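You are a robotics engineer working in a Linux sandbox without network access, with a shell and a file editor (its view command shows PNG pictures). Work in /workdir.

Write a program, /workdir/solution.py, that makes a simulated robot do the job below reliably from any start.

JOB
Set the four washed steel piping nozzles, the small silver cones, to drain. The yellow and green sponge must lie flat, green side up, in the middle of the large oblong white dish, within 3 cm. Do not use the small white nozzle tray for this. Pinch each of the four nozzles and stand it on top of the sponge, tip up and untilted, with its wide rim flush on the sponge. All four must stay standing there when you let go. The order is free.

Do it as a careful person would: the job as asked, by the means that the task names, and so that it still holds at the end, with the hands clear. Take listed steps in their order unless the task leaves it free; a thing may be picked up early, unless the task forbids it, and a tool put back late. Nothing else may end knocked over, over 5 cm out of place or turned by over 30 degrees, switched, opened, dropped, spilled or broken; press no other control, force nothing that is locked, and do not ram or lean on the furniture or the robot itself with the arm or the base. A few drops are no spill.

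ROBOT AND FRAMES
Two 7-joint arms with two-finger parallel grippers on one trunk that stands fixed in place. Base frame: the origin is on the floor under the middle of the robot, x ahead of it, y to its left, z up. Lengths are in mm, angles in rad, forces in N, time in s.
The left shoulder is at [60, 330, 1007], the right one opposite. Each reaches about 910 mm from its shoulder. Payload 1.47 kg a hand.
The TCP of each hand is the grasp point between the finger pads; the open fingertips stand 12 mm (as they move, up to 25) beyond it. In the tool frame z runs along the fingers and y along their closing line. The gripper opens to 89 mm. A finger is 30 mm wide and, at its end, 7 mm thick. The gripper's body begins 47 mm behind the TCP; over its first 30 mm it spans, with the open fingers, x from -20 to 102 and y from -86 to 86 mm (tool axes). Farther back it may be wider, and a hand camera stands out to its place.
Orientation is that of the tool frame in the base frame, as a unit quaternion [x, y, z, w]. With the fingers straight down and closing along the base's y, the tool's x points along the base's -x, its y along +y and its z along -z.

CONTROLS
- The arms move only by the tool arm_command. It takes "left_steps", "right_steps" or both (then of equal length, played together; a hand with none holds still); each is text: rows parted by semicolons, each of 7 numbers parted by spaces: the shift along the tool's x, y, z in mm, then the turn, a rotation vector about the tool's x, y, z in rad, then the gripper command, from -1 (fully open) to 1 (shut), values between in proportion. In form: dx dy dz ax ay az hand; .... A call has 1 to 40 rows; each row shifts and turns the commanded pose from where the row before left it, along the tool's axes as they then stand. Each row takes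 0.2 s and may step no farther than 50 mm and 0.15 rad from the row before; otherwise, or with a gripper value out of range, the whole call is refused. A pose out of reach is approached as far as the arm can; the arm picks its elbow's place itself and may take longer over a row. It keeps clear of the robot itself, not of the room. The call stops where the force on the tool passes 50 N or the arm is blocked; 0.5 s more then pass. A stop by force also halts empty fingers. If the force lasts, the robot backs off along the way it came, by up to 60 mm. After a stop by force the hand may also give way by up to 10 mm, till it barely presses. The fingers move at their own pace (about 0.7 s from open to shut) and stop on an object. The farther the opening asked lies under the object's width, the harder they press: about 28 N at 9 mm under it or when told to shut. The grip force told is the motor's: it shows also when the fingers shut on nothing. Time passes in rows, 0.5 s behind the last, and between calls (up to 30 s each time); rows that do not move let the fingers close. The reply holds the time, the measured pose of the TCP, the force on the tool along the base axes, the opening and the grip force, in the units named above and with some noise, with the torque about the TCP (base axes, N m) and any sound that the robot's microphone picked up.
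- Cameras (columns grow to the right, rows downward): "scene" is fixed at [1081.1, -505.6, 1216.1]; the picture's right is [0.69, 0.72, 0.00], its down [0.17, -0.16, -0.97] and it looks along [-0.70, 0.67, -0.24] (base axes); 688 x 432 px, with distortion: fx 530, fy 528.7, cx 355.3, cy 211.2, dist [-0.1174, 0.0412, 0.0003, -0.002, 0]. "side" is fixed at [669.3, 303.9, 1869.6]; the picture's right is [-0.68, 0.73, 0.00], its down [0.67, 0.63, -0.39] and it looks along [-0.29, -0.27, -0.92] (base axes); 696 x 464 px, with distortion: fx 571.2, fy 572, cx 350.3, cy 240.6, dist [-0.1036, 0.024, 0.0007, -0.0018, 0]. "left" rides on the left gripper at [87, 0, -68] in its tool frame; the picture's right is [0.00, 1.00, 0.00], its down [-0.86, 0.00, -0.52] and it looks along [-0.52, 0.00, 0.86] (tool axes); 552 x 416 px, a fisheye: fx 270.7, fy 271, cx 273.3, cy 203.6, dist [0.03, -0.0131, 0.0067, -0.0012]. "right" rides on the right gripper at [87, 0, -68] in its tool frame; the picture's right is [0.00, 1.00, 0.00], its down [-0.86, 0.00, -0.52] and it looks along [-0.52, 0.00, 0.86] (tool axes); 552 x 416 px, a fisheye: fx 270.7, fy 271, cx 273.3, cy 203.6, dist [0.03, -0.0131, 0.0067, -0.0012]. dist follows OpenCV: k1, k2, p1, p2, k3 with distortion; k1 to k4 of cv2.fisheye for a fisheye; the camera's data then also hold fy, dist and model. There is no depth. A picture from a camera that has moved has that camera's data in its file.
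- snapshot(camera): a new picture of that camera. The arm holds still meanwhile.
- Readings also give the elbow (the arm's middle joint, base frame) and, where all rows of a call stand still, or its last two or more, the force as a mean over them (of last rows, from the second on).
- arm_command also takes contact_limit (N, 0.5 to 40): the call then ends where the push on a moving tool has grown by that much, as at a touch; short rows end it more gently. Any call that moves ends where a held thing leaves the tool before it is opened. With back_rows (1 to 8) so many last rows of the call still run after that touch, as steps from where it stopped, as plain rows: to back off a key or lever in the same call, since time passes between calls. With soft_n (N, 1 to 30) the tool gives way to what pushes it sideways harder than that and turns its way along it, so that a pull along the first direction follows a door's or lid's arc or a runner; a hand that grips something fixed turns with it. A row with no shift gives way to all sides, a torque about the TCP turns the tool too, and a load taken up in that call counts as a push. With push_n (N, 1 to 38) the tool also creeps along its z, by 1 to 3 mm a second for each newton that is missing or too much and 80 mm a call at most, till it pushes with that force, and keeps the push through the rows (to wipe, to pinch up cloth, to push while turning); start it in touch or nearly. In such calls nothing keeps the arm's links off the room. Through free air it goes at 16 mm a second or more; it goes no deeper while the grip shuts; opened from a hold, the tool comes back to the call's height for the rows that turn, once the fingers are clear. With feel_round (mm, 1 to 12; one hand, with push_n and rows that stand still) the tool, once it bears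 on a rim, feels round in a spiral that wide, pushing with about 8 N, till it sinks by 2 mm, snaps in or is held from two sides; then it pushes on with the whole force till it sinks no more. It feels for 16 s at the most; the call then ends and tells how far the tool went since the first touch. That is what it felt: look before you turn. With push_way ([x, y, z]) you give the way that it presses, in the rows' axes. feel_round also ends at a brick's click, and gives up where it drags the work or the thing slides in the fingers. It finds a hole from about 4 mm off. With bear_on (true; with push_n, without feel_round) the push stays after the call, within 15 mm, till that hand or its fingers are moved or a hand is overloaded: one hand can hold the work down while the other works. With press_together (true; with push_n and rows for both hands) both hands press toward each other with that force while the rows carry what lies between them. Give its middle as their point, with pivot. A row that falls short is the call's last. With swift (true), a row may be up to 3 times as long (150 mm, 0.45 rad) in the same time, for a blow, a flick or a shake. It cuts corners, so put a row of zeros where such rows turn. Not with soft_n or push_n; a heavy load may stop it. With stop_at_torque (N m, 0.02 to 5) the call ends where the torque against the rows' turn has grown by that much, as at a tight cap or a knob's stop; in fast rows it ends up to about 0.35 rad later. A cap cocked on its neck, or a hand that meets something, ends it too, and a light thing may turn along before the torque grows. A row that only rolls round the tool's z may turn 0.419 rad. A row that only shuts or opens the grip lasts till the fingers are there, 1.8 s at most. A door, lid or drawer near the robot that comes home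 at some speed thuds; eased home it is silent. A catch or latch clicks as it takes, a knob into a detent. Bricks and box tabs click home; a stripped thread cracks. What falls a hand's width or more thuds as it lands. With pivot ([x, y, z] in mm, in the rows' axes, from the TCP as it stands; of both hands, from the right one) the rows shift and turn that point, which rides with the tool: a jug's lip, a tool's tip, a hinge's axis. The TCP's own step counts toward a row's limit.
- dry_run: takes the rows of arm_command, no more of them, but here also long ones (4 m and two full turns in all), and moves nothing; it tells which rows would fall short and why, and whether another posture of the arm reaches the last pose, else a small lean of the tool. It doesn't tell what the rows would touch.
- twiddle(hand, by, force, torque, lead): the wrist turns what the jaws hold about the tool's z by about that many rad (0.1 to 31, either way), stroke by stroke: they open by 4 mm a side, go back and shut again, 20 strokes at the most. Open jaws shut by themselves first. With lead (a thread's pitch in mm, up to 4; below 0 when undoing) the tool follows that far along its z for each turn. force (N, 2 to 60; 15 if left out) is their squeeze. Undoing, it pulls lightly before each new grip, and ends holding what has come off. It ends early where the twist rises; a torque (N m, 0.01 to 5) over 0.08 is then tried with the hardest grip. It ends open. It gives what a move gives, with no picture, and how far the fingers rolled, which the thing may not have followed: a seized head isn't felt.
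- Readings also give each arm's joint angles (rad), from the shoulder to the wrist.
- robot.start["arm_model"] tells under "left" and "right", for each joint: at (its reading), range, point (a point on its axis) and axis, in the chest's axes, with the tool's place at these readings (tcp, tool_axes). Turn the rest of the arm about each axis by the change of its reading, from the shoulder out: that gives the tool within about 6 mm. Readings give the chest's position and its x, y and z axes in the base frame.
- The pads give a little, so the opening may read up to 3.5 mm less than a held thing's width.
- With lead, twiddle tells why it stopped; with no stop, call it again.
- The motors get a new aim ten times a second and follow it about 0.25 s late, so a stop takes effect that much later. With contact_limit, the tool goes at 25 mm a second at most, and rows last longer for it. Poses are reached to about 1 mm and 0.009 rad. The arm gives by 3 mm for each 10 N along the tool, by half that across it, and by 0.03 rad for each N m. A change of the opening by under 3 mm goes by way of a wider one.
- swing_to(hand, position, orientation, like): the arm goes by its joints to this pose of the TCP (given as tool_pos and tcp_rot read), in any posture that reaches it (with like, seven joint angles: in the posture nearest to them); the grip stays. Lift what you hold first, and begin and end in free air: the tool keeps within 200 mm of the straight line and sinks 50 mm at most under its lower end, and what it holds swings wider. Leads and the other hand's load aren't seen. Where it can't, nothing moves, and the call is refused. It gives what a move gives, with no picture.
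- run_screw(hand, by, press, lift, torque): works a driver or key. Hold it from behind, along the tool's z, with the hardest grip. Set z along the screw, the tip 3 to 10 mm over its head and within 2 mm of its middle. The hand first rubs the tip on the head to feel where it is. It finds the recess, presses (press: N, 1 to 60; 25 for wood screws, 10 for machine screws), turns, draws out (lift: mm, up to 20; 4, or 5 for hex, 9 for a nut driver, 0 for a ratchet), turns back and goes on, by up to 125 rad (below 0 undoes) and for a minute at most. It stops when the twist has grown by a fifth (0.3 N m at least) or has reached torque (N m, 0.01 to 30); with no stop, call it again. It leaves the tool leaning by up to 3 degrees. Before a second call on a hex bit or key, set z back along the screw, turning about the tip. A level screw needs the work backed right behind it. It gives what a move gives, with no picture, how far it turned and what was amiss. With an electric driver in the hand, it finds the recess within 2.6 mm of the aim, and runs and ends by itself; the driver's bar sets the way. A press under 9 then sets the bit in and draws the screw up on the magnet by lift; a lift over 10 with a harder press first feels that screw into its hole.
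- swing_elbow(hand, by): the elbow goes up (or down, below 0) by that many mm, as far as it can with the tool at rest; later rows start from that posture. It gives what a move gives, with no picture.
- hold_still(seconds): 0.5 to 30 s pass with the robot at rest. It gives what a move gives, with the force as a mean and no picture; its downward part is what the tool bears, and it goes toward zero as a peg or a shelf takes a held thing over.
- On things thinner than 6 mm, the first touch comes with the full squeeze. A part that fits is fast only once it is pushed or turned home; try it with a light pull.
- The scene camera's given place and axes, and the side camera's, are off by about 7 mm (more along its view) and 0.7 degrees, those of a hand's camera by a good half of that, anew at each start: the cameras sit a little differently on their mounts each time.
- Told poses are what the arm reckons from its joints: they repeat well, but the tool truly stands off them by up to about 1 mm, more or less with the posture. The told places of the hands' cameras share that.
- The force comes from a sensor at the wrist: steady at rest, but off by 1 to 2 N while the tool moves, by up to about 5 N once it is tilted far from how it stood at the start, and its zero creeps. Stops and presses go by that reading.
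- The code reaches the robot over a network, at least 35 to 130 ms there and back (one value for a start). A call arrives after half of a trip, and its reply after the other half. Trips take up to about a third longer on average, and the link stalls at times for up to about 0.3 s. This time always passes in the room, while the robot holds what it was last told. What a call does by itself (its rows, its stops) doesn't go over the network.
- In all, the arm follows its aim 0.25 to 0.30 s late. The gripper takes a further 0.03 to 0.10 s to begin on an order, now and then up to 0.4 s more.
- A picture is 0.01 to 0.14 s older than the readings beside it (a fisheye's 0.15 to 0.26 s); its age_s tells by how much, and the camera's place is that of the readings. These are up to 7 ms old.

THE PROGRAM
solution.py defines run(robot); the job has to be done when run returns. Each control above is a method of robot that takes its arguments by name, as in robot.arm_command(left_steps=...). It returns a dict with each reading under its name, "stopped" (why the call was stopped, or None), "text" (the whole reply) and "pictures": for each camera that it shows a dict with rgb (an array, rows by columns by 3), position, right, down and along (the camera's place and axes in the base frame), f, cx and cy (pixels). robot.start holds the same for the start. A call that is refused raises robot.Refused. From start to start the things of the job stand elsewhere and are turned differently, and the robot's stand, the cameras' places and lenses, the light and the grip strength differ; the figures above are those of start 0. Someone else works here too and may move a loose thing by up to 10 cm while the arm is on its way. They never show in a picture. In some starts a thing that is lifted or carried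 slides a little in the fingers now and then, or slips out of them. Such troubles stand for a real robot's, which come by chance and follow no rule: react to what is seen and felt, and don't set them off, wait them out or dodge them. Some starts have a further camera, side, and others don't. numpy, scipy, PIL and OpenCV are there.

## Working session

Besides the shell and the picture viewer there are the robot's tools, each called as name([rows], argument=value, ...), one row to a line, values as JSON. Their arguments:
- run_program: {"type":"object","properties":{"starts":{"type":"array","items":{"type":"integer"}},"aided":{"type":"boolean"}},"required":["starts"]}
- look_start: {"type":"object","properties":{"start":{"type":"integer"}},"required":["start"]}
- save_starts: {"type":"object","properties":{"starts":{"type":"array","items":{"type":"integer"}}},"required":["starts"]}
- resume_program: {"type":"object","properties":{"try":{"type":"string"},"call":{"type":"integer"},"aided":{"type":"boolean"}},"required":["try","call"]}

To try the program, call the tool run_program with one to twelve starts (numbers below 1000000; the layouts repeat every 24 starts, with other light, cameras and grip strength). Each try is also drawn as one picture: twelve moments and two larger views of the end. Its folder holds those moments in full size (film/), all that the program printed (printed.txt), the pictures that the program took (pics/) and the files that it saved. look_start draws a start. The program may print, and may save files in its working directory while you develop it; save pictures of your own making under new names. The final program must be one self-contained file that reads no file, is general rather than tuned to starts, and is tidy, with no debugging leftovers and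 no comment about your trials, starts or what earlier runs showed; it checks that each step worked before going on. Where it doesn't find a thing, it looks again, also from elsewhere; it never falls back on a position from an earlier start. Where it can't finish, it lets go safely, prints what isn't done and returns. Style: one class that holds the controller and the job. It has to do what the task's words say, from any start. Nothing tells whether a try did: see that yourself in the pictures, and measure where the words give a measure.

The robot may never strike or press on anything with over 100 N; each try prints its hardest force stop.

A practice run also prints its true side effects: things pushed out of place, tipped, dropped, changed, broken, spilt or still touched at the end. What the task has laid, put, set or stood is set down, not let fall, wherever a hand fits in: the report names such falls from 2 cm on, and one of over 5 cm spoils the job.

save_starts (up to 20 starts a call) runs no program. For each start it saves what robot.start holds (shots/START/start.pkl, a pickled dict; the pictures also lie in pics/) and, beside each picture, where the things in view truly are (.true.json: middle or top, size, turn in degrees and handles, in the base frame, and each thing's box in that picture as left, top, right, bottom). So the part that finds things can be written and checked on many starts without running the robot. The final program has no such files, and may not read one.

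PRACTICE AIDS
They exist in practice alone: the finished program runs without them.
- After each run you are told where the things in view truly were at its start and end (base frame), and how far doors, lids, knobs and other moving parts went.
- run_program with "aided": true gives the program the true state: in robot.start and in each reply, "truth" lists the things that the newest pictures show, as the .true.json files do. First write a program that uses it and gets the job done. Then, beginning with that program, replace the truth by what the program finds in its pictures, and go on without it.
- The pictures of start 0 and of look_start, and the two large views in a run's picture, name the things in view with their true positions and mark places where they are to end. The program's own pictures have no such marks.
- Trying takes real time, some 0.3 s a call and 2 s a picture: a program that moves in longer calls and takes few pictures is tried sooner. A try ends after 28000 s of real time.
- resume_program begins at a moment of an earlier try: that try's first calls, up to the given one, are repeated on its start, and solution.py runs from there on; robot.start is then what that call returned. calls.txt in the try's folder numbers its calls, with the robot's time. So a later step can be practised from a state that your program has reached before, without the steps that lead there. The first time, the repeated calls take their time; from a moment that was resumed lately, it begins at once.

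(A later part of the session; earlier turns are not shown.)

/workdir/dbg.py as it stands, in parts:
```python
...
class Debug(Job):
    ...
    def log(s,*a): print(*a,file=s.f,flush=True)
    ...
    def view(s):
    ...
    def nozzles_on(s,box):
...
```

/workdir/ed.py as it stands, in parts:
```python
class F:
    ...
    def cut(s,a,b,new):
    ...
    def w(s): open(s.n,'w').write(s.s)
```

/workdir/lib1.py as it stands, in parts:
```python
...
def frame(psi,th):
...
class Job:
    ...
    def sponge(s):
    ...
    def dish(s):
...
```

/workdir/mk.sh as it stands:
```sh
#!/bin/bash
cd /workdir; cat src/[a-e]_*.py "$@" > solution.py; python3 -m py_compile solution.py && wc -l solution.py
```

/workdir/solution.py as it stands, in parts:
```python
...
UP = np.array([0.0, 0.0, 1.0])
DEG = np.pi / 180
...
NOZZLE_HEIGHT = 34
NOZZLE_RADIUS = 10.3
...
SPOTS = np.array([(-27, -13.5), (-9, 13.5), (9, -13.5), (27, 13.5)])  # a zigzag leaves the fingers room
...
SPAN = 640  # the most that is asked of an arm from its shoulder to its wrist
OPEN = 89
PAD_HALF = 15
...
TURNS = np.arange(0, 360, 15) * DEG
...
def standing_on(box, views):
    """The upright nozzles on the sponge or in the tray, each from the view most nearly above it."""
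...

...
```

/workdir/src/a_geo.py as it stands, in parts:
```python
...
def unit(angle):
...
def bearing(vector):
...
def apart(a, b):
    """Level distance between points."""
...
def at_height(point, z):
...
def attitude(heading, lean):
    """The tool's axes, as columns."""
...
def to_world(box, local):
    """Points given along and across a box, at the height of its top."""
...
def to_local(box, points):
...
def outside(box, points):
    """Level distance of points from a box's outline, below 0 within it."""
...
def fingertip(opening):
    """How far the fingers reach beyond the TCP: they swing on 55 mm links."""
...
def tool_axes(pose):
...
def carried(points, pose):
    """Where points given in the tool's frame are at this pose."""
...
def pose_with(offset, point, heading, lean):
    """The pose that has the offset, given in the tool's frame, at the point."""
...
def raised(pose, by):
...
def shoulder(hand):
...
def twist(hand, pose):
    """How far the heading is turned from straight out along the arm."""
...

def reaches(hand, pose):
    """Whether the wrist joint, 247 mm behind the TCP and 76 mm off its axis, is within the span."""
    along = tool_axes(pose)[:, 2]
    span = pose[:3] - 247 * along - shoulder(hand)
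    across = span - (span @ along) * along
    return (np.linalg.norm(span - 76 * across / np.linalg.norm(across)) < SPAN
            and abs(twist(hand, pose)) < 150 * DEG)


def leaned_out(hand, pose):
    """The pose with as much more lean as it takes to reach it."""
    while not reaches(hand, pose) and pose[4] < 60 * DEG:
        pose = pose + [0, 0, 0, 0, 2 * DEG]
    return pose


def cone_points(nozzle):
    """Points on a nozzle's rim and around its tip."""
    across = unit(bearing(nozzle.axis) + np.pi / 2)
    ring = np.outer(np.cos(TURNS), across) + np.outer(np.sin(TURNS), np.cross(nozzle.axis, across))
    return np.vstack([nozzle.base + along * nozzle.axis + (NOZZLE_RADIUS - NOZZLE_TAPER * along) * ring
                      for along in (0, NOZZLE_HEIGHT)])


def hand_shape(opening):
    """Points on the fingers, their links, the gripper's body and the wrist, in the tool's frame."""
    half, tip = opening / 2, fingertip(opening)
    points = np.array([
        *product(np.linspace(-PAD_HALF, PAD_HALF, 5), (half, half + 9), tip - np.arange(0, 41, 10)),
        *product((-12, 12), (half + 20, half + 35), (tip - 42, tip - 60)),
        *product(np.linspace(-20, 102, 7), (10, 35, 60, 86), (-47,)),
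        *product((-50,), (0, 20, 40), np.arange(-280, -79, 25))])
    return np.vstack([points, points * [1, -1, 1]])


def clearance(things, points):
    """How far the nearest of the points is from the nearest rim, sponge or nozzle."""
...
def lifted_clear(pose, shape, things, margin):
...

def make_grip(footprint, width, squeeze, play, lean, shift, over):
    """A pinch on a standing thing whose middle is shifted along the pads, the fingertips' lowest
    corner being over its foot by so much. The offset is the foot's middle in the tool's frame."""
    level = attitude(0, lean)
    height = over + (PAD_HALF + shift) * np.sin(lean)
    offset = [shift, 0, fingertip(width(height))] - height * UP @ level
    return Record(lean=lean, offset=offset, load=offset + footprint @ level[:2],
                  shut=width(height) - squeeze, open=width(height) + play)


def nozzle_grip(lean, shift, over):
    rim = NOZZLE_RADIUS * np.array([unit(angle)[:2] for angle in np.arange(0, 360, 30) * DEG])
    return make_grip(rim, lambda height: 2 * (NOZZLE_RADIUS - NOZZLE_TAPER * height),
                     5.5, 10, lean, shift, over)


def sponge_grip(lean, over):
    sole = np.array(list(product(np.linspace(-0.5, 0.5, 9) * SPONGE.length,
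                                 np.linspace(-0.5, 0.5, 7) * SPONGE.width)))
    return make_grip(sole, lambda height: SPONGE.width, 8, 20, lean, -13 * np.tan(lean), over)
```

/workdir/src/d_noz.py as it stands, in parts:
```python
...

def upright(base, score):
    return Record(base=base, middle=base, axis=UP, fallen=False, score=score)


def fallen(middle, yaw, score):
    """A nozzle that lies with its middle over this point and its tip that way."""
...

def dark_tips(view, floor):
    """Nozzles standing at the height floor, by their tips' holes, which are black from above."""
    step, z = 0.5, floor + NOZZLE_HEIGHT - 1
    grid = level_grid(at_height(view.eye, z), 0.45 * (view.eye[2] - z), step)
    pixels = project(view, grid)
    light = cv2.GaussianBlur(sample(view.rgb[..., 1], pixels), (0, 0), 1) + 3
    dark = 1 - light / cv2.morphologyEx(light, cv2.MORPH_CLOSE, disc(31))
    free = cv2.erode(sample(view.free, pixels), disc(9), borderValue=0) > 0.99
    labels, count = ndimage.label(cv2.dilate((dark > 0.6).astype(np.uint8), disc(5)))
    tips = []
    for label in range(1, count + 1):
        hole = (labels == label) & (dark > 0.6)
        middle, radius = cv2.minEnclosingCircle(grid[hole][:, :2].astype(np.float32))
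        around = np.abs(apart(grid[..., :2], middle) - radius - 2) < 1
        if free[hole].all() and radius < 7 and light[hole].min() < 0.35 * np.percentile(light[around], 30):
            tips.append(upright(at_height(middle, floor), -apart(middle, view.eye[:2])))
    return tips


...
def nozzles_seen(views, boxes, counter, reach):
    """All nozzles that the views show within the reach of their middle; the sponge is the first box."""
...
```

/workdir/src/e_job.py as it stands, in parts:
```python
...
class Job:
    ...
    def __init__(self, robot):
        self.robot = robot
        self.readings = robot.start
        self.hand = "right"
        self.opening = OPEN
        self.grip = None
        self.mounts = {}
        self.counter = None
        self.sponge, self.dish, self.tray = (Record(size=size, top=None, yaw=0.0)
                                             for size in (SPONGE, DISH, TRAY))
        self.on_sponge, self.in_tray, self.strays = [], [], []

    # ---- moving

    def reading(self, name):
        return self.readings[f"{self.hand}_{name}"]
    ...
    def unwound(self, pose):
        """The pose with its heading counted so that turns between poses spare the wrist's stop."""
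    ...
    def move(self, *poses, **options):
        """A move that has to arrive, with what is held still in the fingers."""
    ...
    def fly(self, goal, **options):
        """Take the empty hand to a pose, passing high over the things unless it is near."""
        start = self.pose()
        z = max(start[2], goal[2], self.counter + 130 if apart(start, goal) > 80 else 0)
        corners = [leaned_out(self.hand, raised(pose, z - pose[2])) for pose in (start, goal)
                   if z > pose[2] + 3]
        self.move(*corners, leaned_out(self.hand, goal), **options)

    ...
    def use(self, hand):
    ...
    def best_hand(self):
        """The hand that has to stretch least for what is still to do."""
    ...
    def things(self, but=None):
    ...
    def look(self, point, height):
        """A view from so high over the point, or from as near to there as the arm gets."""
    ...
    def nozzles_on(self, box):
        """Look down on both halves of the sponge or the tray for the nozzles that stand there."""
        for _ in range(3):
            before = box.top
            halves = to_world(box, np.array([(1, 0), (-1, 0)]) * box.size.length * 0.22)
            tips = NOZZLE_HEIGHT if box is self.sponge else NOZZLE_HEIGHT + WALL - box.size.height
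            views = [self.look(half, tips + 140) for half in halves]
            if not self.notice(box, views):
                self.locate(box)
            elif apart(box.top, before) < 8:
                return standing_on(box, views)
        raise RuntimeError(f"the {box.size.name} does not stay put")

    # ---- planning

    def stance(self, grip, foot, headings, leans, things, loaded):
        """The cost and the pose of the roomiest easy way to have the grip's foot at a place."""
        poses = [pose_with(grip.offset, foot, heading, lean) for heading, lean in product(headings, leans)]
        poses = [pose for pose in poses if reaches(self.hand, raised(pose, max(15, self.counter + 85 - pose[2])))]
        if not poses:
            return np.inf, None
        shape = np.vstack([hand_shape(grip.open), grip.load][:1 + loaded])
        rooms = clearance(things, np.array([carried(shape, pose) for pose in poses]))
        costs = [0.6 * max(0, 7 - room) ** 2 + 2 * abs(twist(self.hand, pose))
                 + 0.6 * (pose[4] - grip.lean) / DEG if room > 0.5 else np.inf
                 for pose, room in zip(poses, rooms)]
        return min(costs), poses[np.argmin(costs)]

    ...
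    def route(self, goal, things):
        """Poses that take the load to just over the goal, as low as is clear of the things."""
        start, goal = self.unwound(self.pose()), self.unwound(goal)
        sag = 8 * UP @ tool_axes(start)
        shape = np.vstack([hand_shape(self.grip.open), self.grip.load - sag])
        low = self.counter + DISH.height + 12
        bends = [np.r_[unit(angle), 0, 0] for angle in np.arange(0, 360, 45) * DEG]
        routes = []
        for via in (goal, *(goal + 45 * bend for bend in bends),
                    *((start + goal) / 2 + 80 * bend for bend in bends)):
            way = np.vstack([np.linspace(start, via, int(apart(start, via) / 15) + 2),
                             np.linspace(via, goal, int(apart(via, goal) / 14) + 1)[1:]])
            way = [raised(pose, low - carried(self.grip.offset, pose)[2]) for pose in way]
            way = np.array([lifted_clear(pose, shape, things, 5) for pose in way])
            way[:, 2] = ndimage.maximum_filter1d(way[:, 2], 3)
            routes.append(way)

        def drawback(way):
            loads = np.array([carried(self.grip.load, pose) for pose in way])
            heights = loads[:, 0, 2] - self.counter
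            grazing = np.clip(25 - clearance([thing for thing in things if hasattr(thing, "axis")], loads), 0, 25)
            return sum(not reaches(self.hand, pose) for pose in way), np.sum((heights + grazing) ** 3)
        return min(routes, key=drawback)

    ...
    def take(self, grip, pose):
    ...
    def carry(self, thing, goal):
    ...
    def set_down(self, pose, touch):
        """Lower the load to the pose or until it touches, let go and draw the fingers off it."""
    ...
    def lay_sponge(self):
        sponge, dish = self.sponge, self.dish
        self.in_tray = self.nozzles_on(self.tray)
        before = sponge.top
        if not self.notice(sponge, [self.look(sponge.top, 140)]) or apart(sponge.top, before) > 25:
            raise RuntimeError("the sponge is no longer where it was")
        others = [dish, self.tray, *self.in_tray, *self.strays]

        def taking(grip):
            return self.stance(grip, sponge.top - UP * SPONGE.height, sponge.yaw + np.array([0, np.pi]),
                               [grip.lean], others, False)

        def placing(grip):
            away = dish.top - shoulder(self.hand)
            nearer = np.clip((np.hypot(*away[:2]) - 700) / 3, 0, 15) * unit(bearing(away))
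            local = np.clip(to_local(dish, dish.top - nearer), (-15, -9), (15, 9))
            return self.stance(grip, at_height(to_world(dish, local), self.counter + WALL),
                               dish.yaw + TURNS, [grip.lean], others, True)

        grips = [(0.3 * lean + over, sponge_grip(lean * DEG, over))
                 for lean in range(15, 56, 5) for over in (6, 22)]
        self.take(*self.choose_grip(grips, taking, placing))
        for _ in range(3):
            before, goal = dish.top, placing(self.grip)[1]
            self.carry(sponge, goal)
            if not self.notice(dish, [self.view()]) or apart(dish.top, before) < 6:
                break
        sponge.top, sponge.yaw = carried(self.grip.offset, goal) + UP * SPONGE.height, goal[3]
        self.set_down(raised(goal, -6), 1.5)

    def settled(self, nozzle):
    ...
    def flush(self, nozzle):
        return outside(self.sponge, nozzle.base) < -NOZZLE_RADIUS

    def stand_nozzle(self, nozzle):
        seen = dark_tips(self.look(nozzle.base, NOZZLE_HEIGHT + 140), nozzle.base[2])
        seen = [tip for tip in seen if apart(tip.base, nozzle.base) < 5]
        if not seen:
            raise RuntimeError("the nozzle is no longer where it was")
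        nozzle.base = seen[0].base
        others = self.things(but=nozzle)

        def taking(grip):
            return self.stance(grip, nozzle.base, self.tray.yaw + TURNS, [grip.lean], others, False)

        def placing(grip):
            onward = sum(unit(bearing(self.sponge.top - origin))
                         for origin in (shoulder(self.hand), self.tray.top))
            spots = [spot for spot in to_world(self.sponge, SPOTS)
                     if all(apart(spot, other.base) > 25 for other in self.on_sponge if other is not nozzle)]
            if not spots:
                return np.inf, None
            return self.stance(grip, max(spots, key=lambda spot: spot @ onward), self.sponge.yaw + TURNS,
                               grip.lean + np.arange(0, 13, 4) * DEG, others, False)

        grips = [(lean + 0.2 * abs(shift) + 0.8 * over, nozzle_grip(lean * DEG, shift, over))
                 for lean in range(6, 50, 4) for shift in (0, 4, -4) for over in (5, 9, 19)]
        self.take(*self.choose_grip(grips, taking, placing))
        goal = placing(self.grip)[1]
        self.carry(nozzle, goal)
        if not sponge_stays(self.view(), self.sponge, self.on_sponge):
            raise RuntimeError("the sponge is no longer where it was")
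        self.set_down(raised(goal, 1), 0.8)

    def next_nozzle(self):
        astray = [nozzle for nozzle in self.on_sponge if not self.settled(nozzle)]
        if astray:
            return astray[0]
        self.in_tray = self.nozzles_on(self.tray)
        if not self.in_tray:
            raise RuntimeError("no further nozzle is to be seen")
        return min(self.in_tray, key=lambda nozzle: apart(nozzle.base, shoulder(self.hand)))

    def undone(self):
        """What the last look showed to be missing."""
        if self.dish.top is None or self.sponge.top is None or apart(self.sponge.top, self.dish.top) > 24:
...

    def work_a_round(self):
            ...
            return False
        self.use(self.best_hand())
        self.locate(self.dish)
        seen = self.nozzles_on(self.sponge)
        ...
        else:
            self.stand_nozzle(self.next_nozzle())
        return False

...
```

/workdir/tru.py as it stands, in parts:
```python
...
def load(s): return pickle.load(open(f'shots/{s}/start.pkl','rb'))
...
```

```bash
cd /workdir && cat dbg.py ed.py lg.sh dv.py t_str.py x2.py show.py
```

```text
ROUNDS=9
import pickle, time, traceback, sys
class Debug(Job):
    def __init__(s, r):
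        super().__init__(r); s.T={}; s.shots=[]; s.f=open('log.txt','w'); s.upd(r.start); s.n=0
    def log(s,*a): print(*a,file=s.f,flush=True)
    def upd(s,rep):
        ch=[]
        for t in rep.get('truth',[]):
            o=s.T.get(t['name']); k='centre' if 'centre' in t else 'top'
            if o and k in t and k in o and (np.linalg.norm(np.subtract(o[k],t[k]))>1.5 or abs(o.get('tilt',0)-t.get('tilt',0))>2): ch.append((t['name'][:8],[int(x) for x in t[k]],t.get('tilt')))
            s.T[t['name']]=t
        return ch
    def command(s,*poses,**kw):
        who=[f.name for f in traceback.extract_stack()[:-1] if f.name not in('move','fly','command')][-1]
        st=super().command(*poses,**kw); p=s.pose()
        s.log('  %6.1f'%s.readings['time_s'],who,s.hand[0],'%.0f %.0f %.1f h%.0f l%.0f'%(*p[:3],*p[3:]/DEG),'e%.1f'%np.linalg.norm((p-poses[-1])[:3]) if poses else '','F',s.reading('ft_force')[2],'op',s.reading('opening'),s.reading('gripper_force'),'J%.1f,%.1f,%.1f'%tuple(s.reading('joint angles')[:3]),(st or '')[:40],*s.upd(s.readings))
        if poses and not st and np.linalg.norm((p-poses[-1])[:3])>5: s.log('SHORT',np.round(poses[0],2),np.round(poses[-1],2),[l for l in s.readings['text'].split('\n') if 'reach' in l],s.reading('joint angles'),s.reading('elbow'))
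        return st
    def view(s):
        who=[f.name for f in traceback.extract_stack()[:-1] if f.name not in('look','view','<listcomp>')][-1]
        rep=s.robot.snapshot(camera=s.hand); ch=s.upd(rep); pic=rep['pictures'][s.hand]
        if ch: s.log('   seen',*ch)
        a=(s.pose(),s.reading('opening'),s.mounts.get(s.hand,np.zeros(6)),s.grip and s.grip.load)
        s.shots.append(dict(tag=getattr(s,'tag',None) or who,hand=s.hand,pic={**pic,'rgb':cv2.imencode('.png',pic['rgb'])[1]},T=dict(s.T),args=a,t=s.readings['time_s']))
        return make_view(pic,*a)
    def notice(s,box,views):
        t=time.process_time(); r=super().notice(box,views)
        s.log('   notice #%d'%(len(s.shots)-1),box.size.name,r and (np.round(box.top,1),round(box.yaw/DEG,1)),'%.1fs'%(time.process_time()-t)); return r
    def nozzles_on(s,box):
        r=super().nozzles_on(box); s.log('   nozzles on',box.size.name,[np.round(to_local(box,n.base),1).tolist() for n in r]); return r
    def choose_grip(s,*a):
        t=time.process_time(); g,p=super().choose_grip(*a); c,q=a[2](g)
        s.log('PLAN lean %.0f off %s pick cost %.1f tw %.0f place cost %.1f tw %.0f lean %.0f  %.1fs'%(g.lean/DEG,np.round(g.offset,1),a[1](g)[0],twist(s.hand,p)/DEG,c,twist(s.hand,q)/DEG,q[4]/DEG,time.process_time()-t)); return g,p
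    def recover(s):
        s.log('TROUBLE',sys.exc_info()[1]); super().recover()
    def main(s): s.run()
def run(robot):
    j=Debug(robot)
    try: j.main()
    except BaseException:
        j.log(traceback.format_exc()); print("CRASH")
    finally:
        pickle.dump(dict(shots=j.shots,mounts=j.mounts,counter=j.counter),open('shots.pkl','wb'))
class F:
    def __init__(s,n):
        import glob; s.n=glob.glob(f'src/{n}_*.py')[0] if len(n)==1 else n; s.s=open(s.n).read()
    def r(s,a,b):
        assert s.s.count(a)==1,(s.s.count(a),a); s.s=s.s.replace(a,b); return s
    def cut(s,a,b,new):
        assert s.s.count(a)==1,(s.s.count(a),a); i=s.s.index(a); j=s.s.index(b,i) if b else len(s.s); s.s=s.s[:i]+new+s.s[j:]; return s
    def w(s): open(s.n,'w').write(s.s)
#!/bin/bash
for d in runs/$1; do echo == $d; grep "PLAN\|TROUBLE\|nozzles on sponge\|Error\|stray" $d/log.txt | grep -v "sponge \[\]" | cut -c1-${2:-130}; done
import pickle,glob,time,os,sys
for f in sorted(glob.glob('src/[a-e]_*.py')): exec(compile(open(f).read(),f,'exec'))
from mont import mont
def loadrun(d):
    S=pickle.load(open(d+'/shots.pkl','rb')); V=[]
    if isinstance(S,list):
        cal=pickle.load(open('/tmp/cal_'+os.path.basename(d)+'.pkl','rb'))
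        for s in S:
            h=s['hand'];st=s['state'];R=Rotation.from_quat(st[h+'_tcp_rot']).as_matrix()
            v=make_view(s['pic'],np.r_[st[h+'_tool_pos'],np.arctan2(R[0,1],-R[1,1]),np.arctan2(R[2,0],-R[2,2])],st[h+'_opening'],cal[h][0]); v.tag=s['tag']; v.T=s['T']; v.hand=h; v.z=cal[h][1]; V.append(v)
        return V,cal
    for s in S['shots']:
        a=s['args']; v=make_view({**s['pic'],'rgb':cv2.imdecode(s['pic']['rgb'],1)},a[0],a[1],S['mounts'].get(s['hand'],a[2]),a[3])
        v.tag=s['tag']; v.T=s['T']; v.hand=s['hand']; v.z=S['counter']; v.t=s['t']; v.pose=a[0]; V.append(v)
    return V,S['mounts']
def u8(a): return np.clip(a,0,255).astype(np.uint8).copy()
import dv
from t_box import *
dv.LEAST1=0.12; dv.LEAST2=0.2; dv.G0=float(os.environ.get('G0',0.04))
ims=[]
for d in sorted(sum([glob.glob('runs/'+a) for a in sys.argv[1:]],[])):
    V,_=loadrun(d); groups=[[v for v in V if v.tag==tag] for tag in sorted({v.tag for v in V if v.tag.startswith('search') and tag_ok(v.tag)})] if (tag_ok:=lambda t:t[-1].isdigit()) else []
    if not groups:
        vs=[v for v in V if v.tag=='nozzles_on']; groups=[vs[i:i+2] for i in range(0,len(vs),2)][-2:]
    for vs in groups:
        T=vs[-1].T; boxes=[tbox(T,s) for s in (SPONGE,DISH,TRAY)]
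        N={n[:2]+('L' if t['tilt']>45 else 'U'):np.array(t['centre']) for n,t in T.items() if n.endswith('nozzle')}
        c=np.mean([v.eye for v in vs],axis=0); t0=time.time(); R=125 if len(vs)>2 else 70
        L=nozzles_seen(vs,boxes,vs[0].z,R)
        def f(t):
            n=min(N,key=lambda n:apart(N[n],t.middle)); e=t.middle-N[n]; a=level_axes(bearing(t.axis))@e
            return ('L:' if t.fallen else 'U:')+('%s %.1f,%.1f'%(n,*a) if apart(N[n],t.middle)<12 else 'X(r%.0f,n%.0f)'%(apart(t.middle,c),apart(N[n],t.middle)))+' s%.2f'%t.score
        print(d[5:],{n:int(apart(p,c)) for n,p in N.items() if apart(p,c)<R},'%.1fs'%(time.time()-t0),' | '.join(f(t) for t in L))
        for t in L:
            if t.fallen:
                v=min(vs,key=lambda v:apart(v.eye,t.middle)); g=level_grid(t.middle+UP*10,35,0.35); im=u8(sample(v.rgb,project(v,g))*1.3)
                q=(cast(v.eye,cone_points(t),g[0,0,2])-g[0,0])[:,:2]/0.35; cv2.polylines(im,[cv2.convexHull(q.astype(np.int32))],True,(255,0,0),1); cv2.putText(im,'%.2f'%t.score,(3,15),0,0.5,(255,255,0)); ims.append(im)
mont(ims,8,'/tmp/m.png',1)
def scatter(s,rng):
    s.work_a_round(); s.work_a_round(); s.locate(s.sponge)
    kinds=[('granite',0),('granite',1),(rng.choice(['dish','tray','sponge']),1),(rng.choice(['granite','dish']),rng.integers(2))]
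    for where,lie in kinds:
        s.in_tray=s.nozzles_on(s.tray)
        if not s.in_tray: break
        n=min(s.in_tray,key=lambda n:apart(n.base,shoulder(s.hand)))
        others=s.things(but=n)
        grips=[(lean+0.8*over,nozzle_grip(lean*DEG,sh,over)) for lean in range(6,50,4) for sh in (0,4,-4) for over in (9,19)]
        for _ in range(3000):
            p=s.tray.top+(s.dish.top-s.tray.top)*rng.uniform(0,1)+np.r_[rng.uniform(-90,90,2),0]
            d,t,g=outside(s.dish,p),outside(s.tray,p),outside(s.sponge,p)
            ok={'granite':d>18 and t>18 and (p-s.tray.top)@unit(45*DEG)>10 and (p-s.tray.top)@unit(-45*DEG)<20,'dish':d<-18 and g>18,'tray':t<-20,'sponge':g<-22}[where]
            if ok and apart(p,shoulder(s.hand))<(680 if where=='granite' else 760) and all(apart(p,o.base)>38 for o in others if hasattr(o,'axis')): break
        else: continue
        p=at_height(p,{'granite':s.counter,'sponge':s.sponge.top[2]}.get(where,s.counter+4))
        placing=lambda g:s.stance(g,p+UP*14*lie,TURNS,[g.lean],others,False)
        try:
            s.take(*s.choose_grip(grips,lambda g:s.stance(g,n.base,s.tray.yaw+TURNS,[g.lean],others,False),placing))
            goal=placing(s.grip)[1]; s.carry(n,goal); s.in_tray=[m for m in s.in_tray if m is not n]
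            if lie:
                goal=lifted_clear(pose_with(s.grip.offset,p+UP*18,goal[3]+rng.uniform(-.7,.7),goal[4]+48*DEG),hand_shape(34),others,3)
                s.move(raised(s.pose(),15),raised(goal,35),goal); s.command(opening=34,rest=2); s.grip=None; s.move(raised(goal,60))
            else: s.set_down(raised(goal,1),0.8)
            s.strays.append(Record(base=p,axis=UP))
        except RuntimeError: s.recover()
def main(s):
    rng=np.random.default_rng(int(abs(s.readings['left_tool_pos'][0])*10))
    scatter(s,rng); s.look((s.tray.top+s.dish.top)/2,300)
    for i,n in enumerate(s.strays):
        c=at_height(n.base,s.counter)+np.r_[rng.uniform(-35,35,2),0]; s.tag='search%d'%i
        for a in (0,1,2,3): s.look(c+45*unit(a*np.pi/2),185)
Debug.main=main
from dv import *
ims=[]
for a in sys.argv[1:]:
    d,idx=a.split(':'); V,_=loadrun(glob.glob('runs/'+d)[0])
    for i in idx.split(','):
        im=u8(V[int(i)].rgb); cv2.putText(im,f'{d} #{i} {V[int(i)].tag}',(10,25),0,0.6,(255,0,0),2); ims.append(im)
mont(ims,min(3,len(ims)),'/tmp/m.png',1)
```

```bash
cd /workdir && cat mont.py tru.py; ls shots | head -50 | tr '\n' ' '; ls shots/0 shots/0/pics; python3 - <<'E'
import json,glob,numpy as np
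for s in range(24):
    T={}
    for f in glob.glob(f'shots/{s}/pics/*.true.json'):
        d=json.load(open(f)); d=d if isinstance(d,list) else d.get('things',d)
        for t in d: T[t['name']]=t
    print(s,' '.join('%s(%d,%d%s)'%(n[:9],*(t.get('centre') or t.get('top'))[:2],','+str(int(t['turn'])) if 'turn' in t and 'dish' in n else '') for n,t in T.items() if not n.endswith('nozzle')))
E
```

```text
import sys,cv2,numpy as np
from tru import *
def mont(ims,cols,fn,scale=1):
    ims=[cv2.resize(i,None,fx=scale,fy=scale,interpolation=cv2.INTER_AREA if scale<1 else cv2.INTER_CUBIC) for i in ims]
    h=max(i.shape[0] for i in ims);w=max(i.shape[1] for i in ims)
    rows=(len(ims)+cols-1)//cols
    M=np.zeros((rows*h,cols*w,3),np.uint8)
    for k,i in enumerate(ims): M[k//cols*h:k//cols*h+i.shape[0],k%cols*w:k%cols*w+i.shape[1]]=i
    cv2.imwrite(fn,M[...,::-1])
if __name__=='__main__':
    for cam in ['side','scene','left','right']:
        ims=[]
        for s in range(12):
            im=load(s)['pictures'][cam]['rgb'].copy(); cv2.putText(im,str(s),(10,30),0,1,(255,0,0),2); ims.append(im)
        mont(ims,4,f'/tmp/m_{cam}.png',0.7)
import pickle,json,glob,numpy as np
def truth(s):
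    T={}
    for f in glob.glob(f'shots/{s}/pics/*.true.json'):
        for t in json.load(open(f))['things']: T[t['name']]=t
    return T
def load(s): return pickle.load(open(f'shots/{s}/start.pkl','rb'))
if __name__=='__main__':
  for s in range(40):
    d=load(s);T=truth(s)
    print(s,list(d['pictures']),d['left_tool_pos'],d['right_tool_pos'],d['chest position'],d['left_tcp_rot'],d['right_tcp_rot'],[p['rgb'].shape[:2] for p in d['pictures'].values()])
    for n,t in T.items(): print('    ',{k:v for k,v in t.items() if k!='box'})
0 1 10 11 12 13 14 15 16 17 18 19 2 20 21 22 23 24 25 26 27 28 29 3 30 31 32 33 34 35 36 37 38 39 4 5 6 7 8 9 shots/0:
pics
start.pkl

shots/0/pics:
000_left.json
000_left.png
000_left.true.json
000_right.json
000_right.png
000_right.true.json
000_scene.json
000_scene.png
000_scene.true.json
000_side.json
000_side.png
000_side.true.json
0 sponge(447,255) coaster t(702,11) nozzle tr(524,-84)
1 sponge(511,-23) coaster t(701,98) white dis(701,98) nozzle tr(704,-194)
2 sponge(505,-132) coaster t(574,181) white dis(574,181) nozzle tr(681,-69) top kitch(647,26)
3 sponge(530,-71) coaster t(653,116) white dis(653,116) tumbler(790,12) nozzle tr(530,-220) top kitch(612,-10)
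4 sponge(373,-2) coaster t(598,134) nozzle tr(528,-18) white dis(598,134)
5 sponge(327,33) coaster t(649,239) nozzle tr(593,-86) white dis(649,239)
6 sponge(554,-54) coaster t(787,193) nozzle tr(657,-148)
7 sponge(464,130) coaster t(644,200) nozzle tr(576,-103) white dis(644,200)
8 sponge(421,218) coaster t(660,118) nozzle tr(595,-13) white dis(660,118)
9 sponge(317,5) coaster t(498,119) white dis(498,119) nozzle tr(492,-187) top kitch(577,26) tumbler(752,45)
10 sponge(525,-86) coaster t(601,92) white dis(601,92) nozzle tr(634,-195)
11 sponge(408,128) coaster t(695,-101) nozzle tr(513,-166)
12 sponge(371,179) coaster t(557,247) nozzle tr(525,-83) white dis(557,247)
13 sponge(575,86) coaster t(582,317) nozzle tr(537,-28) white dis(582,317)
14 sponge(376,109) coaster t(605,214) nozzle tr(529,-150) white dis(605,214) top kitch(577,26)
15 sponge(331,-1) coaster t(497,64) nozzle tr(494,-185) white dis(497,64) top kitch(577,26)
16 sponge(566,223) coaster t(456,21) white dis(456,21) nozzle tr(637,-128)
17 sponge(337,134) coaster t(549,304) nozzle tr(519,-89) white dis(549,304) top kitch(577,96)
18 sponge(434,-37) coaster t(595,165) nozzle tr(635,-115) white dis(595,165)
19 sponge(453,15) coaster t(617,274) nozzle tr(571,-62) white dis(617,274)
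20 sponge(458,28) coaster t(808,6) nozzle tr(631,-47)
21 sponge(529,143) coaster t(733,-72) nozzle tr(609,-141)
22 sponge(381,28) coaster t(605,272) nozzle tr(491,-52) white dis(605,272)
23 sponge(315,8) coaster t(655,272) nozzle tr(599,-80) white dis(655,272)
```

View /workdir/start0/pics/000_side.png

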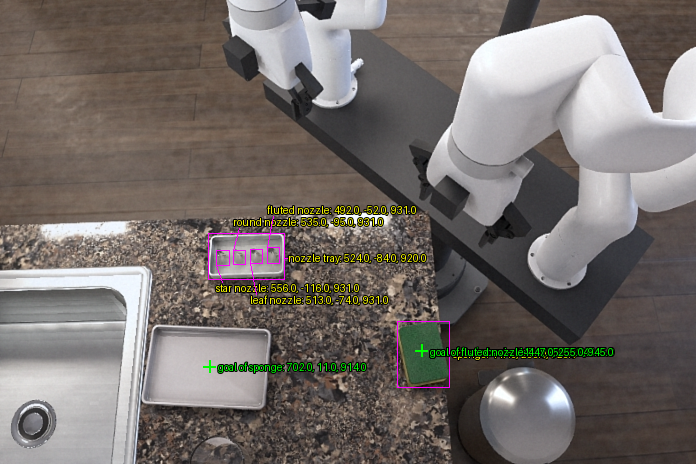

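```bash
cd /workdir && cp -r src /tmp/src_bak1 && python3 - <<'E'
from ed import F
a=F('a')
a.cut('def reaches(hand, pose):','def leaned_out','''def wrist(hand, pose):
    """The wrist joint: 247 mm behind the TCP and 76 mm off the tool's axis, toward the shoulder."""
    along = tool_axes(pose)[:, 2]
    flange = pose[:3] - 247 * along
    inward = np.cross(along, np.cross(shoulder(hand) - flange, along))
    return flange + 76 * inward / np.linalg.norm(inward)


def reaches(hand, pose):
    return np.linalg.norm(wrist(hand, pose) - shoulder(hand)) < SPAN and abs(twist(hand, pose)) < 150 * DEG


''')
a.r('''    """Points on a nozzle's rim and around its tip."""''','''    """Rings of points on a nozzle, from its rim to its tip."""''')
a.r("for along in (0, NOZZLE_HEIGHT)])","for along in np.linspace(0, NOZZLE_HEIGHT, 6)])")
a.r("*product((-50,), (0, 20, 40), np.arange(-280, -79, 25))])","*product((-42,), (0, 15, 30), np.arange(-160, -99, 15))])")
a.r('"""Points on the fingers, their links, the gripper\'s body and the wrist, in the tool\'s frame."""','"""Points on the fingers, their links and the gripper\'s body, in the tool\'s frame."""')
a.cut('def make_grip(','def nozzle_grip','''def make_grip(footprint, width, squeeze, play, lean, shift, over, aside=0):
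    """A pinch on a thing whose foot is shifted along the pads and aside from their middle, the
    fingertips' lowest corner being over it by so much. The offset is the foot in the tool's frame."""
    level = attitude(0, lean)
    height = over + PAD_HALF * abs(np.sin(lean)) + shift * np.sin(lean)
    offset = [shift, aside, fingertip(width(height))] - height * UP @ level
    return Record(lean=lean, offset=offset, load=offset + footprint @ level[:2],
                  shut=width(height) - squeeze, open=width(height) + play)


''')
a.r('def sponge_grip(','''def fallen_grip(turn, lean, shift):
    """For a lying nozzle whose tip is turned so from the heading; its foot is under its rim."""
    body = cone_points(fallen(NOZZLE_HEIGHT / 2 * unit(turn), turn, 0))[:, :2]
    pinched = body[np.abs(body[:, 0] + shift) < PAD_HALF, 1]
    grip = make_grip(body[::3], lambda height: np.ptp(pinched), 6, 10, lean, shift, 2,
                     (pinched.min() + pinched.max()) / 2)
    grip.turn = turn
    return grip


def sponge_grip(''')
d=F('d')
i=d.s.index('def upright(');j=d.s.index('def dark_tips(')
recs=d.s[i:j]; d.s=d.s[:i]+d.s[j:]
a.r('def cone_points(',recs+'def cone_points(').w()
d.r('G0 ** 2','0.04 ** 2').r('LEAST1','0.3').r('LEAST2','0.5').w()

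e=F('e')
e.r('''        self.on_sponge, self.in_tray, self.strays = [], [], []
''','''        self.on_sponge, self.in_tray, self.strays = [], [], []
        self.sponge_home = None
        self.let_go_at = None
        self.failures = []
''')
e.r('''            self.grip = None
            raise RuntimeError("nothing is between the fingers")''','''            self.grip, self.let_go_at = None, self.pose()[:3]
            raise RuntimeError("nothing is between the fingers")''')
e.r('''        z = max(start[2], goal[2], self.counter + 130 if apart(start, goal) > 80 else 0)
''','''        z = max(start[2], goal[2], self.counter + 130 if apart(start, goal) > 80 else 0)
        z = max(lifted_clear(raised(pose, z - pose[2]), hand_shape(OPEN), self.things(), 8)[2]
                for pose in np.linspace(self.unwound(start), self.unwound(goal), 12))
''')
e.r('''        """Look down on both halves of the sponge or the tray for the nozzles that stand there."""''','''        """Look down on both halves of the sponge or the tray for the nozzles that are there."""''')
e.r('''                return standing_on(box, views)
        raise RuntimeError(f"the {box.size.name} does not stay put")
''','''                seen = nozzles_seen(views, self.things()[:3], at_height(box.top, self.counter), 80)
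                return [nozzle for nozzle in seen if outside(box, nozzle.middle) < 0]
        raise RuntimeError(f"the {box.size.name} does not stay put")

    def strays_near(self, place, spread, reach):
        """Look from four sides for nozzles not yet known, in the dish or on the counter."""
        place = at_height(place, self.counter)
        views = [self.look(place + spread * unit(self.dish.yaw + turn), 185) for turn in TURNS[3::6]]
        return [nozzle for nozzle in nozzles_seen(views, self.things()[:3], place, reach)
                if min(outside(box, nozzle.middle) for box in (self.sponge, self.tray)) > 0
                and all(apart(nozzle.middle, known.middle) > 15 for known in self.strays)]

    def count_nozzles(self):
        """See what is left in the tray and search for the rest, beginning where one was last seen."""
        self.in_tray = self.nozzles_on(self.tray)
        last = [nozzle.middle for nozzle in self.strays] + [self.let_go_at]
        places = [*to_world(self.dish, [(-43, 0), (43, 0)]), *np.linspace(self.tray.top, self.dish.top, 4)[1:3],
                  *(box.top + 130 * unit(box.yaw + turn) for box in (self.tray, self.dish) for turn in TURNS[::4])]
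        self.strays = []
        for place in last + sorted(places, key=lambda place: apart(place, last[-1])):
            promising = sum(self.failures_at(nozzle) < 2 for nozzle in self.strays)
            if len(self.on_sponge + self.in_tray) + promising >= len(SPOTS):
                break
            for guess in self.strays_near(place, 37, 125):
                self.strays += [nozzle for nozzle in self.strays_near(guess.middle, 25, 50)
                                if apart(nozzle.middle, guess.middle) < 15]

    def failures_at(self, nozzle):
        return sum(apart(place, nozzle.middle) < 8 for place in self.failures)
''')
e.r('''        poses = [pose for pose in poses if reaches(self.hand, raised(pose, max(15, self.counter + 85 - pose[2])))]
''','''        poses = [pose for pose in poses if self.arm_fits(pose, things)]
''')
e.r('''    def stance(self''','''    def arm_fits(self, pose, things):
        """Whether the arm reaches over the pose, and its thick links keep off the counter and the things."""
        if not reaches(self.hand, raised(pose, max(15, self.counter + 85 - pose[2]))):
            return False
        links = np.vstack([carried(np.outer((-130, -190, -250), UP), pose), wrist(self.hand, pose)])
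        return links[-1, 2] > self.counter + 78 and clearance(things, links) > 60

    def stance(self''')
e.r('''    def choose_grip(''','''    def stance_on_counter(self, grip, headings, lean, things):
        """The same for a bare place on the counter, between the dish, the tray and the sponge's home."""
        corners = [at_height(point, self.counter) for point in (self.sponge_home, self.dish.top, self.tray.top)]
        for shares in sorted((s for s in product(range(11), repeat=3) if sum(s) == 10), key=np.std):
            place = np.average(shares and corners, axis=0, weights=shares)
            if clearance(things, place[None]) > 45 and outside(self.dish, place) > 0:
                cost, pose = self.stance(grip, place, headings, [lean], things, True)
                if cost < np.inf:
                    return cost, pose
        return np.inf, None

    def choose_grip('''.replace('shares and corners','corners'))
e.r('''            way = np.vstack([np.linspace(start, via, int(apart(start, via) / 15) + 2),
''','''            way = np.vstack([np.linspace(start, via, int(apart(start, via) / 15 + 5 * abs(via - start)[3]) + 2),
''')
e.r('''        self.grip = None
        self.move(raised(self.pose(), 20)''','''        self.grip, self.let_go_at = None, carried(self.grip.offset, pose)
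        self.move(raised(self.pose(), 20)''')
e.r('''        self.in_tray = self.nozzles_on(self.tray)
        before = sponge.top
''','''        self.count_nozzles()
        before = sponge.top
''')
e.r("        return outside(self.sponge, nozzle.base) < -NOZZLE_RADIUS","        return not nozzle.fallen and outside(self.sponge, nozzle.base) < -NOZZLE_RADIUS")
e.r('''        if not seen:
            raise RuntimeError("the nozzle is no longer where it was")
        nozzle.base = seen[0].base
''','''        if seen:
            nozzle.base = seen[0].base
        elif nozzle.base[2] > self.counter:
            raise RuntimeError("the nozzle is no longer where it was")
''')
e.cut('    def next_nozzle(','    def undone(','''    def right_nozzle(self, nozzle):
        """Stand a fallen nozzle up on the counter or, if it lies badly for that, lay it there."""
        others, yaw = self.things(but=nozzle), bearing(nozzle.axis)
        outward = bearing(self.sponge_home - shoulder(self.hand))
        righting = fallen_grip(0, -9 * DEG, -11)

        def taking(grip):
            return self.stance(grip, at_height(nozzle.base, nozzle.middle[2]), [yaw - grip.turn],
                               [grip.lean], others, False)

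        def placing(grip):
            if grip is righting:
                return self.stance_on_counter(grip, TURNS[:13] - np.pi / 2, 73 * DEG, others)
            return self.stance_on_counter(grip, outward - grip.turn + TURNS[:13] - np.pi / 2, grip.lean, others)

        grips = [(30 + lean + abs(shift) + 10 * (turn % 180 > 0), fallen_grip(turn * DEG, lean * DEG, shift))
                 for turn, shift in ((0, -8), (0, -26), (180, 0), (180, 26), *product((90, 270), (-9, 0, 9)))
                 for lean in range(0, 41, 10)]
        self.take(*self.choose_grip([(0, righting)] + grips, taking, placing))
        grip, goal = self.grip, placing(self.grip)[1]
        over = carried(grip.offset, goal) + UP * 32
        turning = [pose_with(grip.offset, over, goal[3], lean) for lean in np.linspace(grip.lean, goal[4], 8)]
        self.carry(nozzle, turning[0])
        self.move(*turning, rest=2)
        self.set_down(raised(goal, self.counter + 1.5 - carried(hand_shape(grip.shut), goal)[:, 2].min()), 0.8)

    def handle_a_nozzle(self):
        """Take on the most promising nozzle: one in the others' way first, a fallen one last."""
        self.count_nozzles()
        waiting = ([nozzle for nozzle in self.on_sponge if not self.settled(nozzle)] + self.strays
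                   + sorted(self.in_tray, key=lambda nozzle: apart(nozzle.base, shoulder(self.hand))))
        if not waiting:
            raise RuntimeError("no further nozzle is to be seen")
        nozzle = min(waiting, key=lambda n: self.failures_at(n) + 1.5 * (n.fallen and outside(self.tray, n.middle) < 0))
        self.failures.append(nozzle.middle)
        (self.right_nozzle if nozzle.fallen else self.stand_nozzle)(nozzle)
        self.failures.pop()
        self.strays = [stray for stray in self.strays if stray is not nozzle]

''')
e.r("            self.stand_nozzle(self.next_nozzle())","            self.handle_a_nozzle()")
e.r('''        self.use(self.best_hand())
''','''        if self.sponge_home is None:
            self.sponge_home, self.let_go_at = self.sponge.top, self.tray.top
        self.use(self.best_hand())
''')
e.w()
g=F('dbg.py').r('ROUNDS=9','ROUNDS=14').r("[np.round(to_local(box,n.base),1).tolist() for n in r]","[np.round(to_local(box,n.base),1).tolist()+['L']*n.fallen for n in r]")
g.r("    def choose_grip(s","""    def strays_near(s,p,*a):
        r=super().strays_near(p,*a); s.log('   strays #%d'%(len(s.shots)-1),np.round(p[:2]),a,[(np.round(n.middle,1).tolist(),'L%.0f'%(bearing(n.axis)/DEG) if n.fallen else 'U',round(float(n.score),2)) for n in r]); return r
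    def choose_grip(s""").w()
E
./mk.sh dbg.py
```

```text
1132 solution.py
```

run_program(starts=[0,1,4,8], aided=true)

```text
start 0: the program ran to its end; ended at 36 s after 17 calls; force stops 0; side effects: none; picture: runs/017_start0/film.png
truly, at the start (base frame, mm): sponge middle [447.0, 255.0, 926.0]; coaster tray top [702.0, 11.0, 914.0], turned 131.0 degrees; star nozzle middle [556.0, -116.0, 931.0], turned 135.0 degrees; round nozzle middle [535.0, -95.0, 931.0], turned 135.0 degrees; leaf nozzle middle [513.0, -74.0, 931.0], turned 135.0 degrees; fluted nozzle middle [492.0, -52.0, 931.0], turned 135.0 degrees; nozzle tray middle [524.0, -84.0, 920.0], turned 135.0 degrees
truly, at the end (base frame, mm): sponge middle [447.0, 255.0, 926.0]; coaster tray top [702.0, 11.0, 914.0], turned 131.0 degrees; star nozzle middle [556.0, -116.0, 931.0], turned 135.0 degrees; round nozzle middle [535.0, -95.0, 931.0], turned 135.0 degrees; leaf nozzle middle [513.0, -74.0, 931.0], turned 135.0 degrees; fluted nozzle middle [492.0, -52.0, 931.0], turned 135.0 degrees; top kitchen unit drawer middle [577.0, 96.0, 788.0], slid to 0.0 (shut 0.0, open 475.0); nozzle tray middle [524.0, -84.0, 920.0], turned 135.0 degrees; white dish middle [702.0, 11.0, 920.0], turned 131.0 degrees; tumbler middle [784.0, 148.0, 956.0], turned 135.0 degrees
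truly, parts that move: top kitchen unit drawer slides from 0 (shut) to 475 (open) mm: 0 at the start, 0 to 0 on the way, 0 at the end; second kitchen unit drawer slides from 0 (shut) to 475 (open) mm: 0 at the start, 0 to 0 on the way, 0 at the end
CRASH

start 1: the program ran to its end; ended at 57 s after 28 calls; force stops 0; side effects: none; picture: runs/017_start1/film.png
truly, at the start (base frame, mm): sponge middle [511.0, -23.0, 926.0]; coaster tray top [701.0, 98.0, 914.0], turned 94.0 degrees; star nozzle middle [735.0, -226.0, 931.0], turned 135.0 degrees; round nozzle middle [714.0, -205.0, 931.0], turned 135.0 degrees; leaf nozzle middle [693.0, -184.0, 931.0], turned 135.0 degrees; fluted nozzle middle [672.0, -163.0, 931.0], turned 135.0 degrees; white dish middle [701.0, 98.0, 920.0], turned 94.0 degrees; nozzle tray middle [704.0, -194.0, 920.0], turned 135.0 degrees
truly, at the end (base frame, mm): sponge middle [511.0, -23.0, 926.0]; coaster tray top [701.0, 98.0, 914.0], turned 94.0 degrees; star nozzle middle [735.0, -226.0, 931.0], turned 135.0 degrees; round nozzle middle [714.0, -205.0, 931.0], turned 135.0 degrees; leaf nozzle middle [693.0, -184.0, 931.0], turned 135.0 degrees; fluted nozzle middle [672.0, -163.0, 931.0], turned 135.0 degrees; nozzle tray middle [704.0, -194.0, 920.0], turned 135.0 degrees; white dish middle [701.0, 98.0, 920.0], turned 94.0 degrees; top kitchen unit drawer middle [647.0, 26.0, 788.0], slid to 0.0 (shut 0.0, open 475.0); second kitchen unit drawer middle [647.0, 26.0, 643.0], slid to 0.0 (shut 0.0, open 475.0)
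truly, parts that move: top kitchen unit drawer slides from 0 (shut) to 475 (open) mm: 0 at the start, 0 to 0 on the way, 0 at the end; second kitchen unit drawer slides from 0 (shut) to 475 (open) mm: 0 at the start, 0 to 0 on the way, 0 at the end
CRASH

start 4: the program ran to its end; ended at 33 s after 17 calls; force stops 0; side effects: none; picture: runs/017_start4/film.png
truly, at the start (base frame, mm): sponge middle [373.0, -2.0, 926.0]; coaster tray top [598.0, 134.0, 914.0], turned 131.0 degrees; star nozzle middle [559.0, -50.0, 931.0], turned 135.0 degrees; round nozzle middle [538.0, -29.0, 931.0], turned 135.0 degrees; leaf nozzle middle [517.0, -8.0, 931.0], turned 135.0 degrees; fluted nozzle middle [496.0, 13.0, 931.0], turned 135.0 degrees; nozzle tray middle [528.0, -18.0, 920.0], turned 135.0 degrees; white dish middle [598.0, 134.0, 920.0], turned 131.0 degrees
truly, at the end (base frame, mm): sponge middle [373.0, -2.0, 926.0]; coaster tray top [598.0, 134.0, 914.0], turned 131.0 degrees; star nozzle middle [559.0, -50.0, 931.0], turned 135.0 degrees; round nozzle middle [538.0, -29.0, 931.0], turned 135.0 degrees; leaf nozzle middle [517.0, -8.0, 931.0], turned 135.0 degrees; fluted nozzle middle [496.0, 13.0, 931.0], turned 135.0 degrees; nozzle tray middle [528.0, -18.0, 920.0], turned 135.0 degrees; white dish middle [598.0, 134.0, 920.0], turned 131.0 degrees; top kitchen unit drawer middle [577.0, 96.0, 788.0], slid to 0.0 (shut 0.0, open 475.0)
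truly, parts that move: top kitchen unit drawer slides from 0 (shut) to 475 (open) mm: 0 at the start, 0 to 0 on the way, 0 at the end; second kitchen unit drawer slides from 0 (shut) to 475 (open) mm: 0 at the start, 0 to 0 on the way, 0 at the end
CRASH

start 8: the program ran to its end; ended at 35 s after 17 calls; force stops 0; side effects: none; picture: runs/017_start8/film.png
truly, at the start (base frame, mm): sponge middle [421.0, 218.0, 926.0]; coaster tray top [660.0, 118.0, 914.0], turned -55.0 degrees; star nozzle middle [626.0, -45.0, 931.0], turned 135.0 degrees; round nozzle middle [605.0, -24.0, 931.0], turned 135.0 degrees; leaf nozzle middle [584.0, -3.0, 931.0], turned 135.0 degrees; fluted nozzle middle [563.0, 18.0, 931.0], turned 135.0 degrees; nozzle tray middle [595.0, -13.0, 920.0], turned 135.0 degrees; white dish middle [660.0, 118.0, 920.0], turned -55.0 degrees
truly, at the end (base frame, mm): sponge middle [421.0, 218.0, 926.0]; coaster tray top [660.0, 118.0, 914.0], turned -55.0 degrees; star nozzle middle [626.0, -45.0, 931.0], turned 135.0 degrees; round nozzle middle [605.0, -24.0, 931.0], turned 135.0 degrees; leaf nozzle middle [584.0, -3.0, 931.0], turned 135.0 degrees; fluted nozzle middle [563.0, 18.0, 931.0], turned 135.0 degrees; white dish middle [660.0, 118.0, 920.0], turned -55.0 degrees; top kitchen unit drawer middle [577.0, 96.0, 788.0], slid to 0.0 (shut 0.0, open 475.0); nozzle tray middle [595.0, -13.0, 920.0], turned 135.0 degrees
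truly, parts that move: top kitchen unit drawer slides from 0 (shut) to 475 (open) mm: 0 at the start, 0 to 0 on the way, 0 at the end; second kitchen unit drawer slides from 0 (shut) to 475 (open) mm: 0 at the start, 0 to 0 on the way, 0 at the end
CRASH
```

```bash
cd /workdir && tail -12 runs/017_start0/log.txt; python3 - <<'E'
from ed import F
d=F('d')
d.r("def nozzles_seen(views, boxes, counter, reach):","def nozzles_seen(views, boxes, middle, reach):")
d.r('"""All nozzles that the views show within the reach of their middle; the sponge is the first box."""','"""All nozzles that the views show around a point of the counter; the sponge is the first box."""')
d.r("    middle = at_height(np.mean([view.eye for view in views], axis=0), counter)\n","    counter = middle[2]\n").w()
F('t_str.py').r("nozzles_seen(vs,boxes,vs[0].z,R)","nozzles_seen(vs,boxes,at_height(c,vs[0].z),R)").w()
E
python3 t_str.py '014_start7' '014_start8' 011_start20 013_start12; ./mk.sh dbg.py
```

```text
    seen = self.nozzles_on(self.sponge)
  File "solution.py", line 1117, in nozzles_on
    r=super().nozzles_on(box); s.log('   nozzles on',box.size.name,[np.round(to_local(box,n.base),1).tolist()+['L']*n.fallen for n in r]); return r
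  File "solution.py", line 800, in nozzles_on
    seen = nozzles_seen(views, self.things()[:3], at_height(box.top, self.counter), 80)
  File "solution.py", line 596, in nozzles_seen
    middle = at_height(np.mean([view.eye for view in views], axis=0), counter)
  File "solution.py", line 63, in at_height
    return np.array([point[0], point[1], z])
           ~~~~~~~~^^^^^^^^^^^^^^^^^^^^^^^^^
ValueError: setting an array element with a sequence. The requested array has an inhomogeneous shape after 1 dimensions. The detected shape was (3,) + inhomogeneous part.

011_start20 {'stU': 18, 'roU': 31} 1.8s U:stU 0.1,0.4 s-16.13 | U:roU 0.4,0.6 s-19.07
011_start20 {'leL': 24, 'flL': 34} 1.8s L:flL -1.8,-0.8 s0.47 | L:leL 1.3,-2.6 s0.35
013_start12 {'flU': 28} 1.8s U:flU 1.2,-0.2 s-15.45
013_start12 {'stU': 43, 'roU': 13, 'leU': 9} 1.8s U:stU 0.2,0.5 s-14.05 | U:roU -0.8,4.4 s-19.82 | U:leU 1.3,-1.7 s-24.47
014_start7 {'stL': 121, 'leL': 48, 'flU': 25} 4.9s L:stL 2.9,2.8 s0.45 | L:leL 0.7,1.8 s0.41 | U:flU 2.6,-1.0 s0.71
014_start7 {'stL': 113, 'leL': 41, 'flU': 30} 4.6s L:stL 2.1,3.4 s0.45 | L:leL 0.5,1.3 s0.41 | U:flU 2.8,-1.4 s0.67
014_start7 {'roL': 23} 3.6s L:roL 1.0,1.1 s0.59 | U:X(r7,n22) s-47.41
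014_start7 {'stL': 66, 'roL': 120, 'leL': 67, 'flU': 65} 4.5s L:roL 0.6,5.8 s0.71 | L:stL 2.0,2.6 s0.55 | L:leL 0.2,0.5 s0.51 | U:flU 4.9,-6.6 s0.66 | U:X(r107,n60) s0.52
014_start8 {'leL': 36, 'flU': 97} 3.2s L:leL 2.9,-0.8 s0.52 | U:flU -7.7,-7.4 s0.74 | U:X(r74,n33) s0.51
014_start8 {'roU': 19, 'flU': 59} 3.7s U:roU -1.4,1.5 s0.73 | U:flU 1.8,5.3 s0.67
1132 solution.py
```

```bash
cd /workdir && python3 - <<'E'
from ed import F
d=F('d')
d.r('''                     and all(abs(outside(box, tip.base)) > NOZZLE_RADIUS for box in boxes[1:])]
''','''                     and all(abs(outside(box, tip.base)) > NOZZLE_RADIUS for box in boxes[1:])
                     and all(apart(tip.base, view.eye) < apart(tip.base, other.eye) + 15 for other in views)]
''').w()
E
python3 t_str.py '014_start7' | cut -c1-200; ./mk.sh dbg.py
```

```text
014_start7 {'stL': 121, 'leL': 48, 'flU': 25} 4.7s L:stL 2.9,2.8 s0.45 | L:leL 0.7,1.8 s0.41 | U:flU 2.6,-1.0 s0.71
014_start7 {'stL': 113, 'leL': 41, 'flU': 30} 4.6s L:stL 2.1,3.4 s0.45 | L:leL 0.5,1.3 s0.41 | U:flU 2.8,-1.4 s0.67
014_start7 {'roL': 23} 3.6s L:roL 1.0,1.1 s0.59 | U:X(r7,n22) s-47.41
014_start7 {'stL': 66, 'roL': 120, 'leL': 67, 'flU': 65} 4.4s L:roL 0.6,5.8 s0.71 | L:stL 2.0,2.6 s0.55 | L:leL 0.2,0.5 s0.51 | U:flU 4.9,-6.6 s0.66 | U:X(r107,n60) s0.52
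1133 solution.py
```

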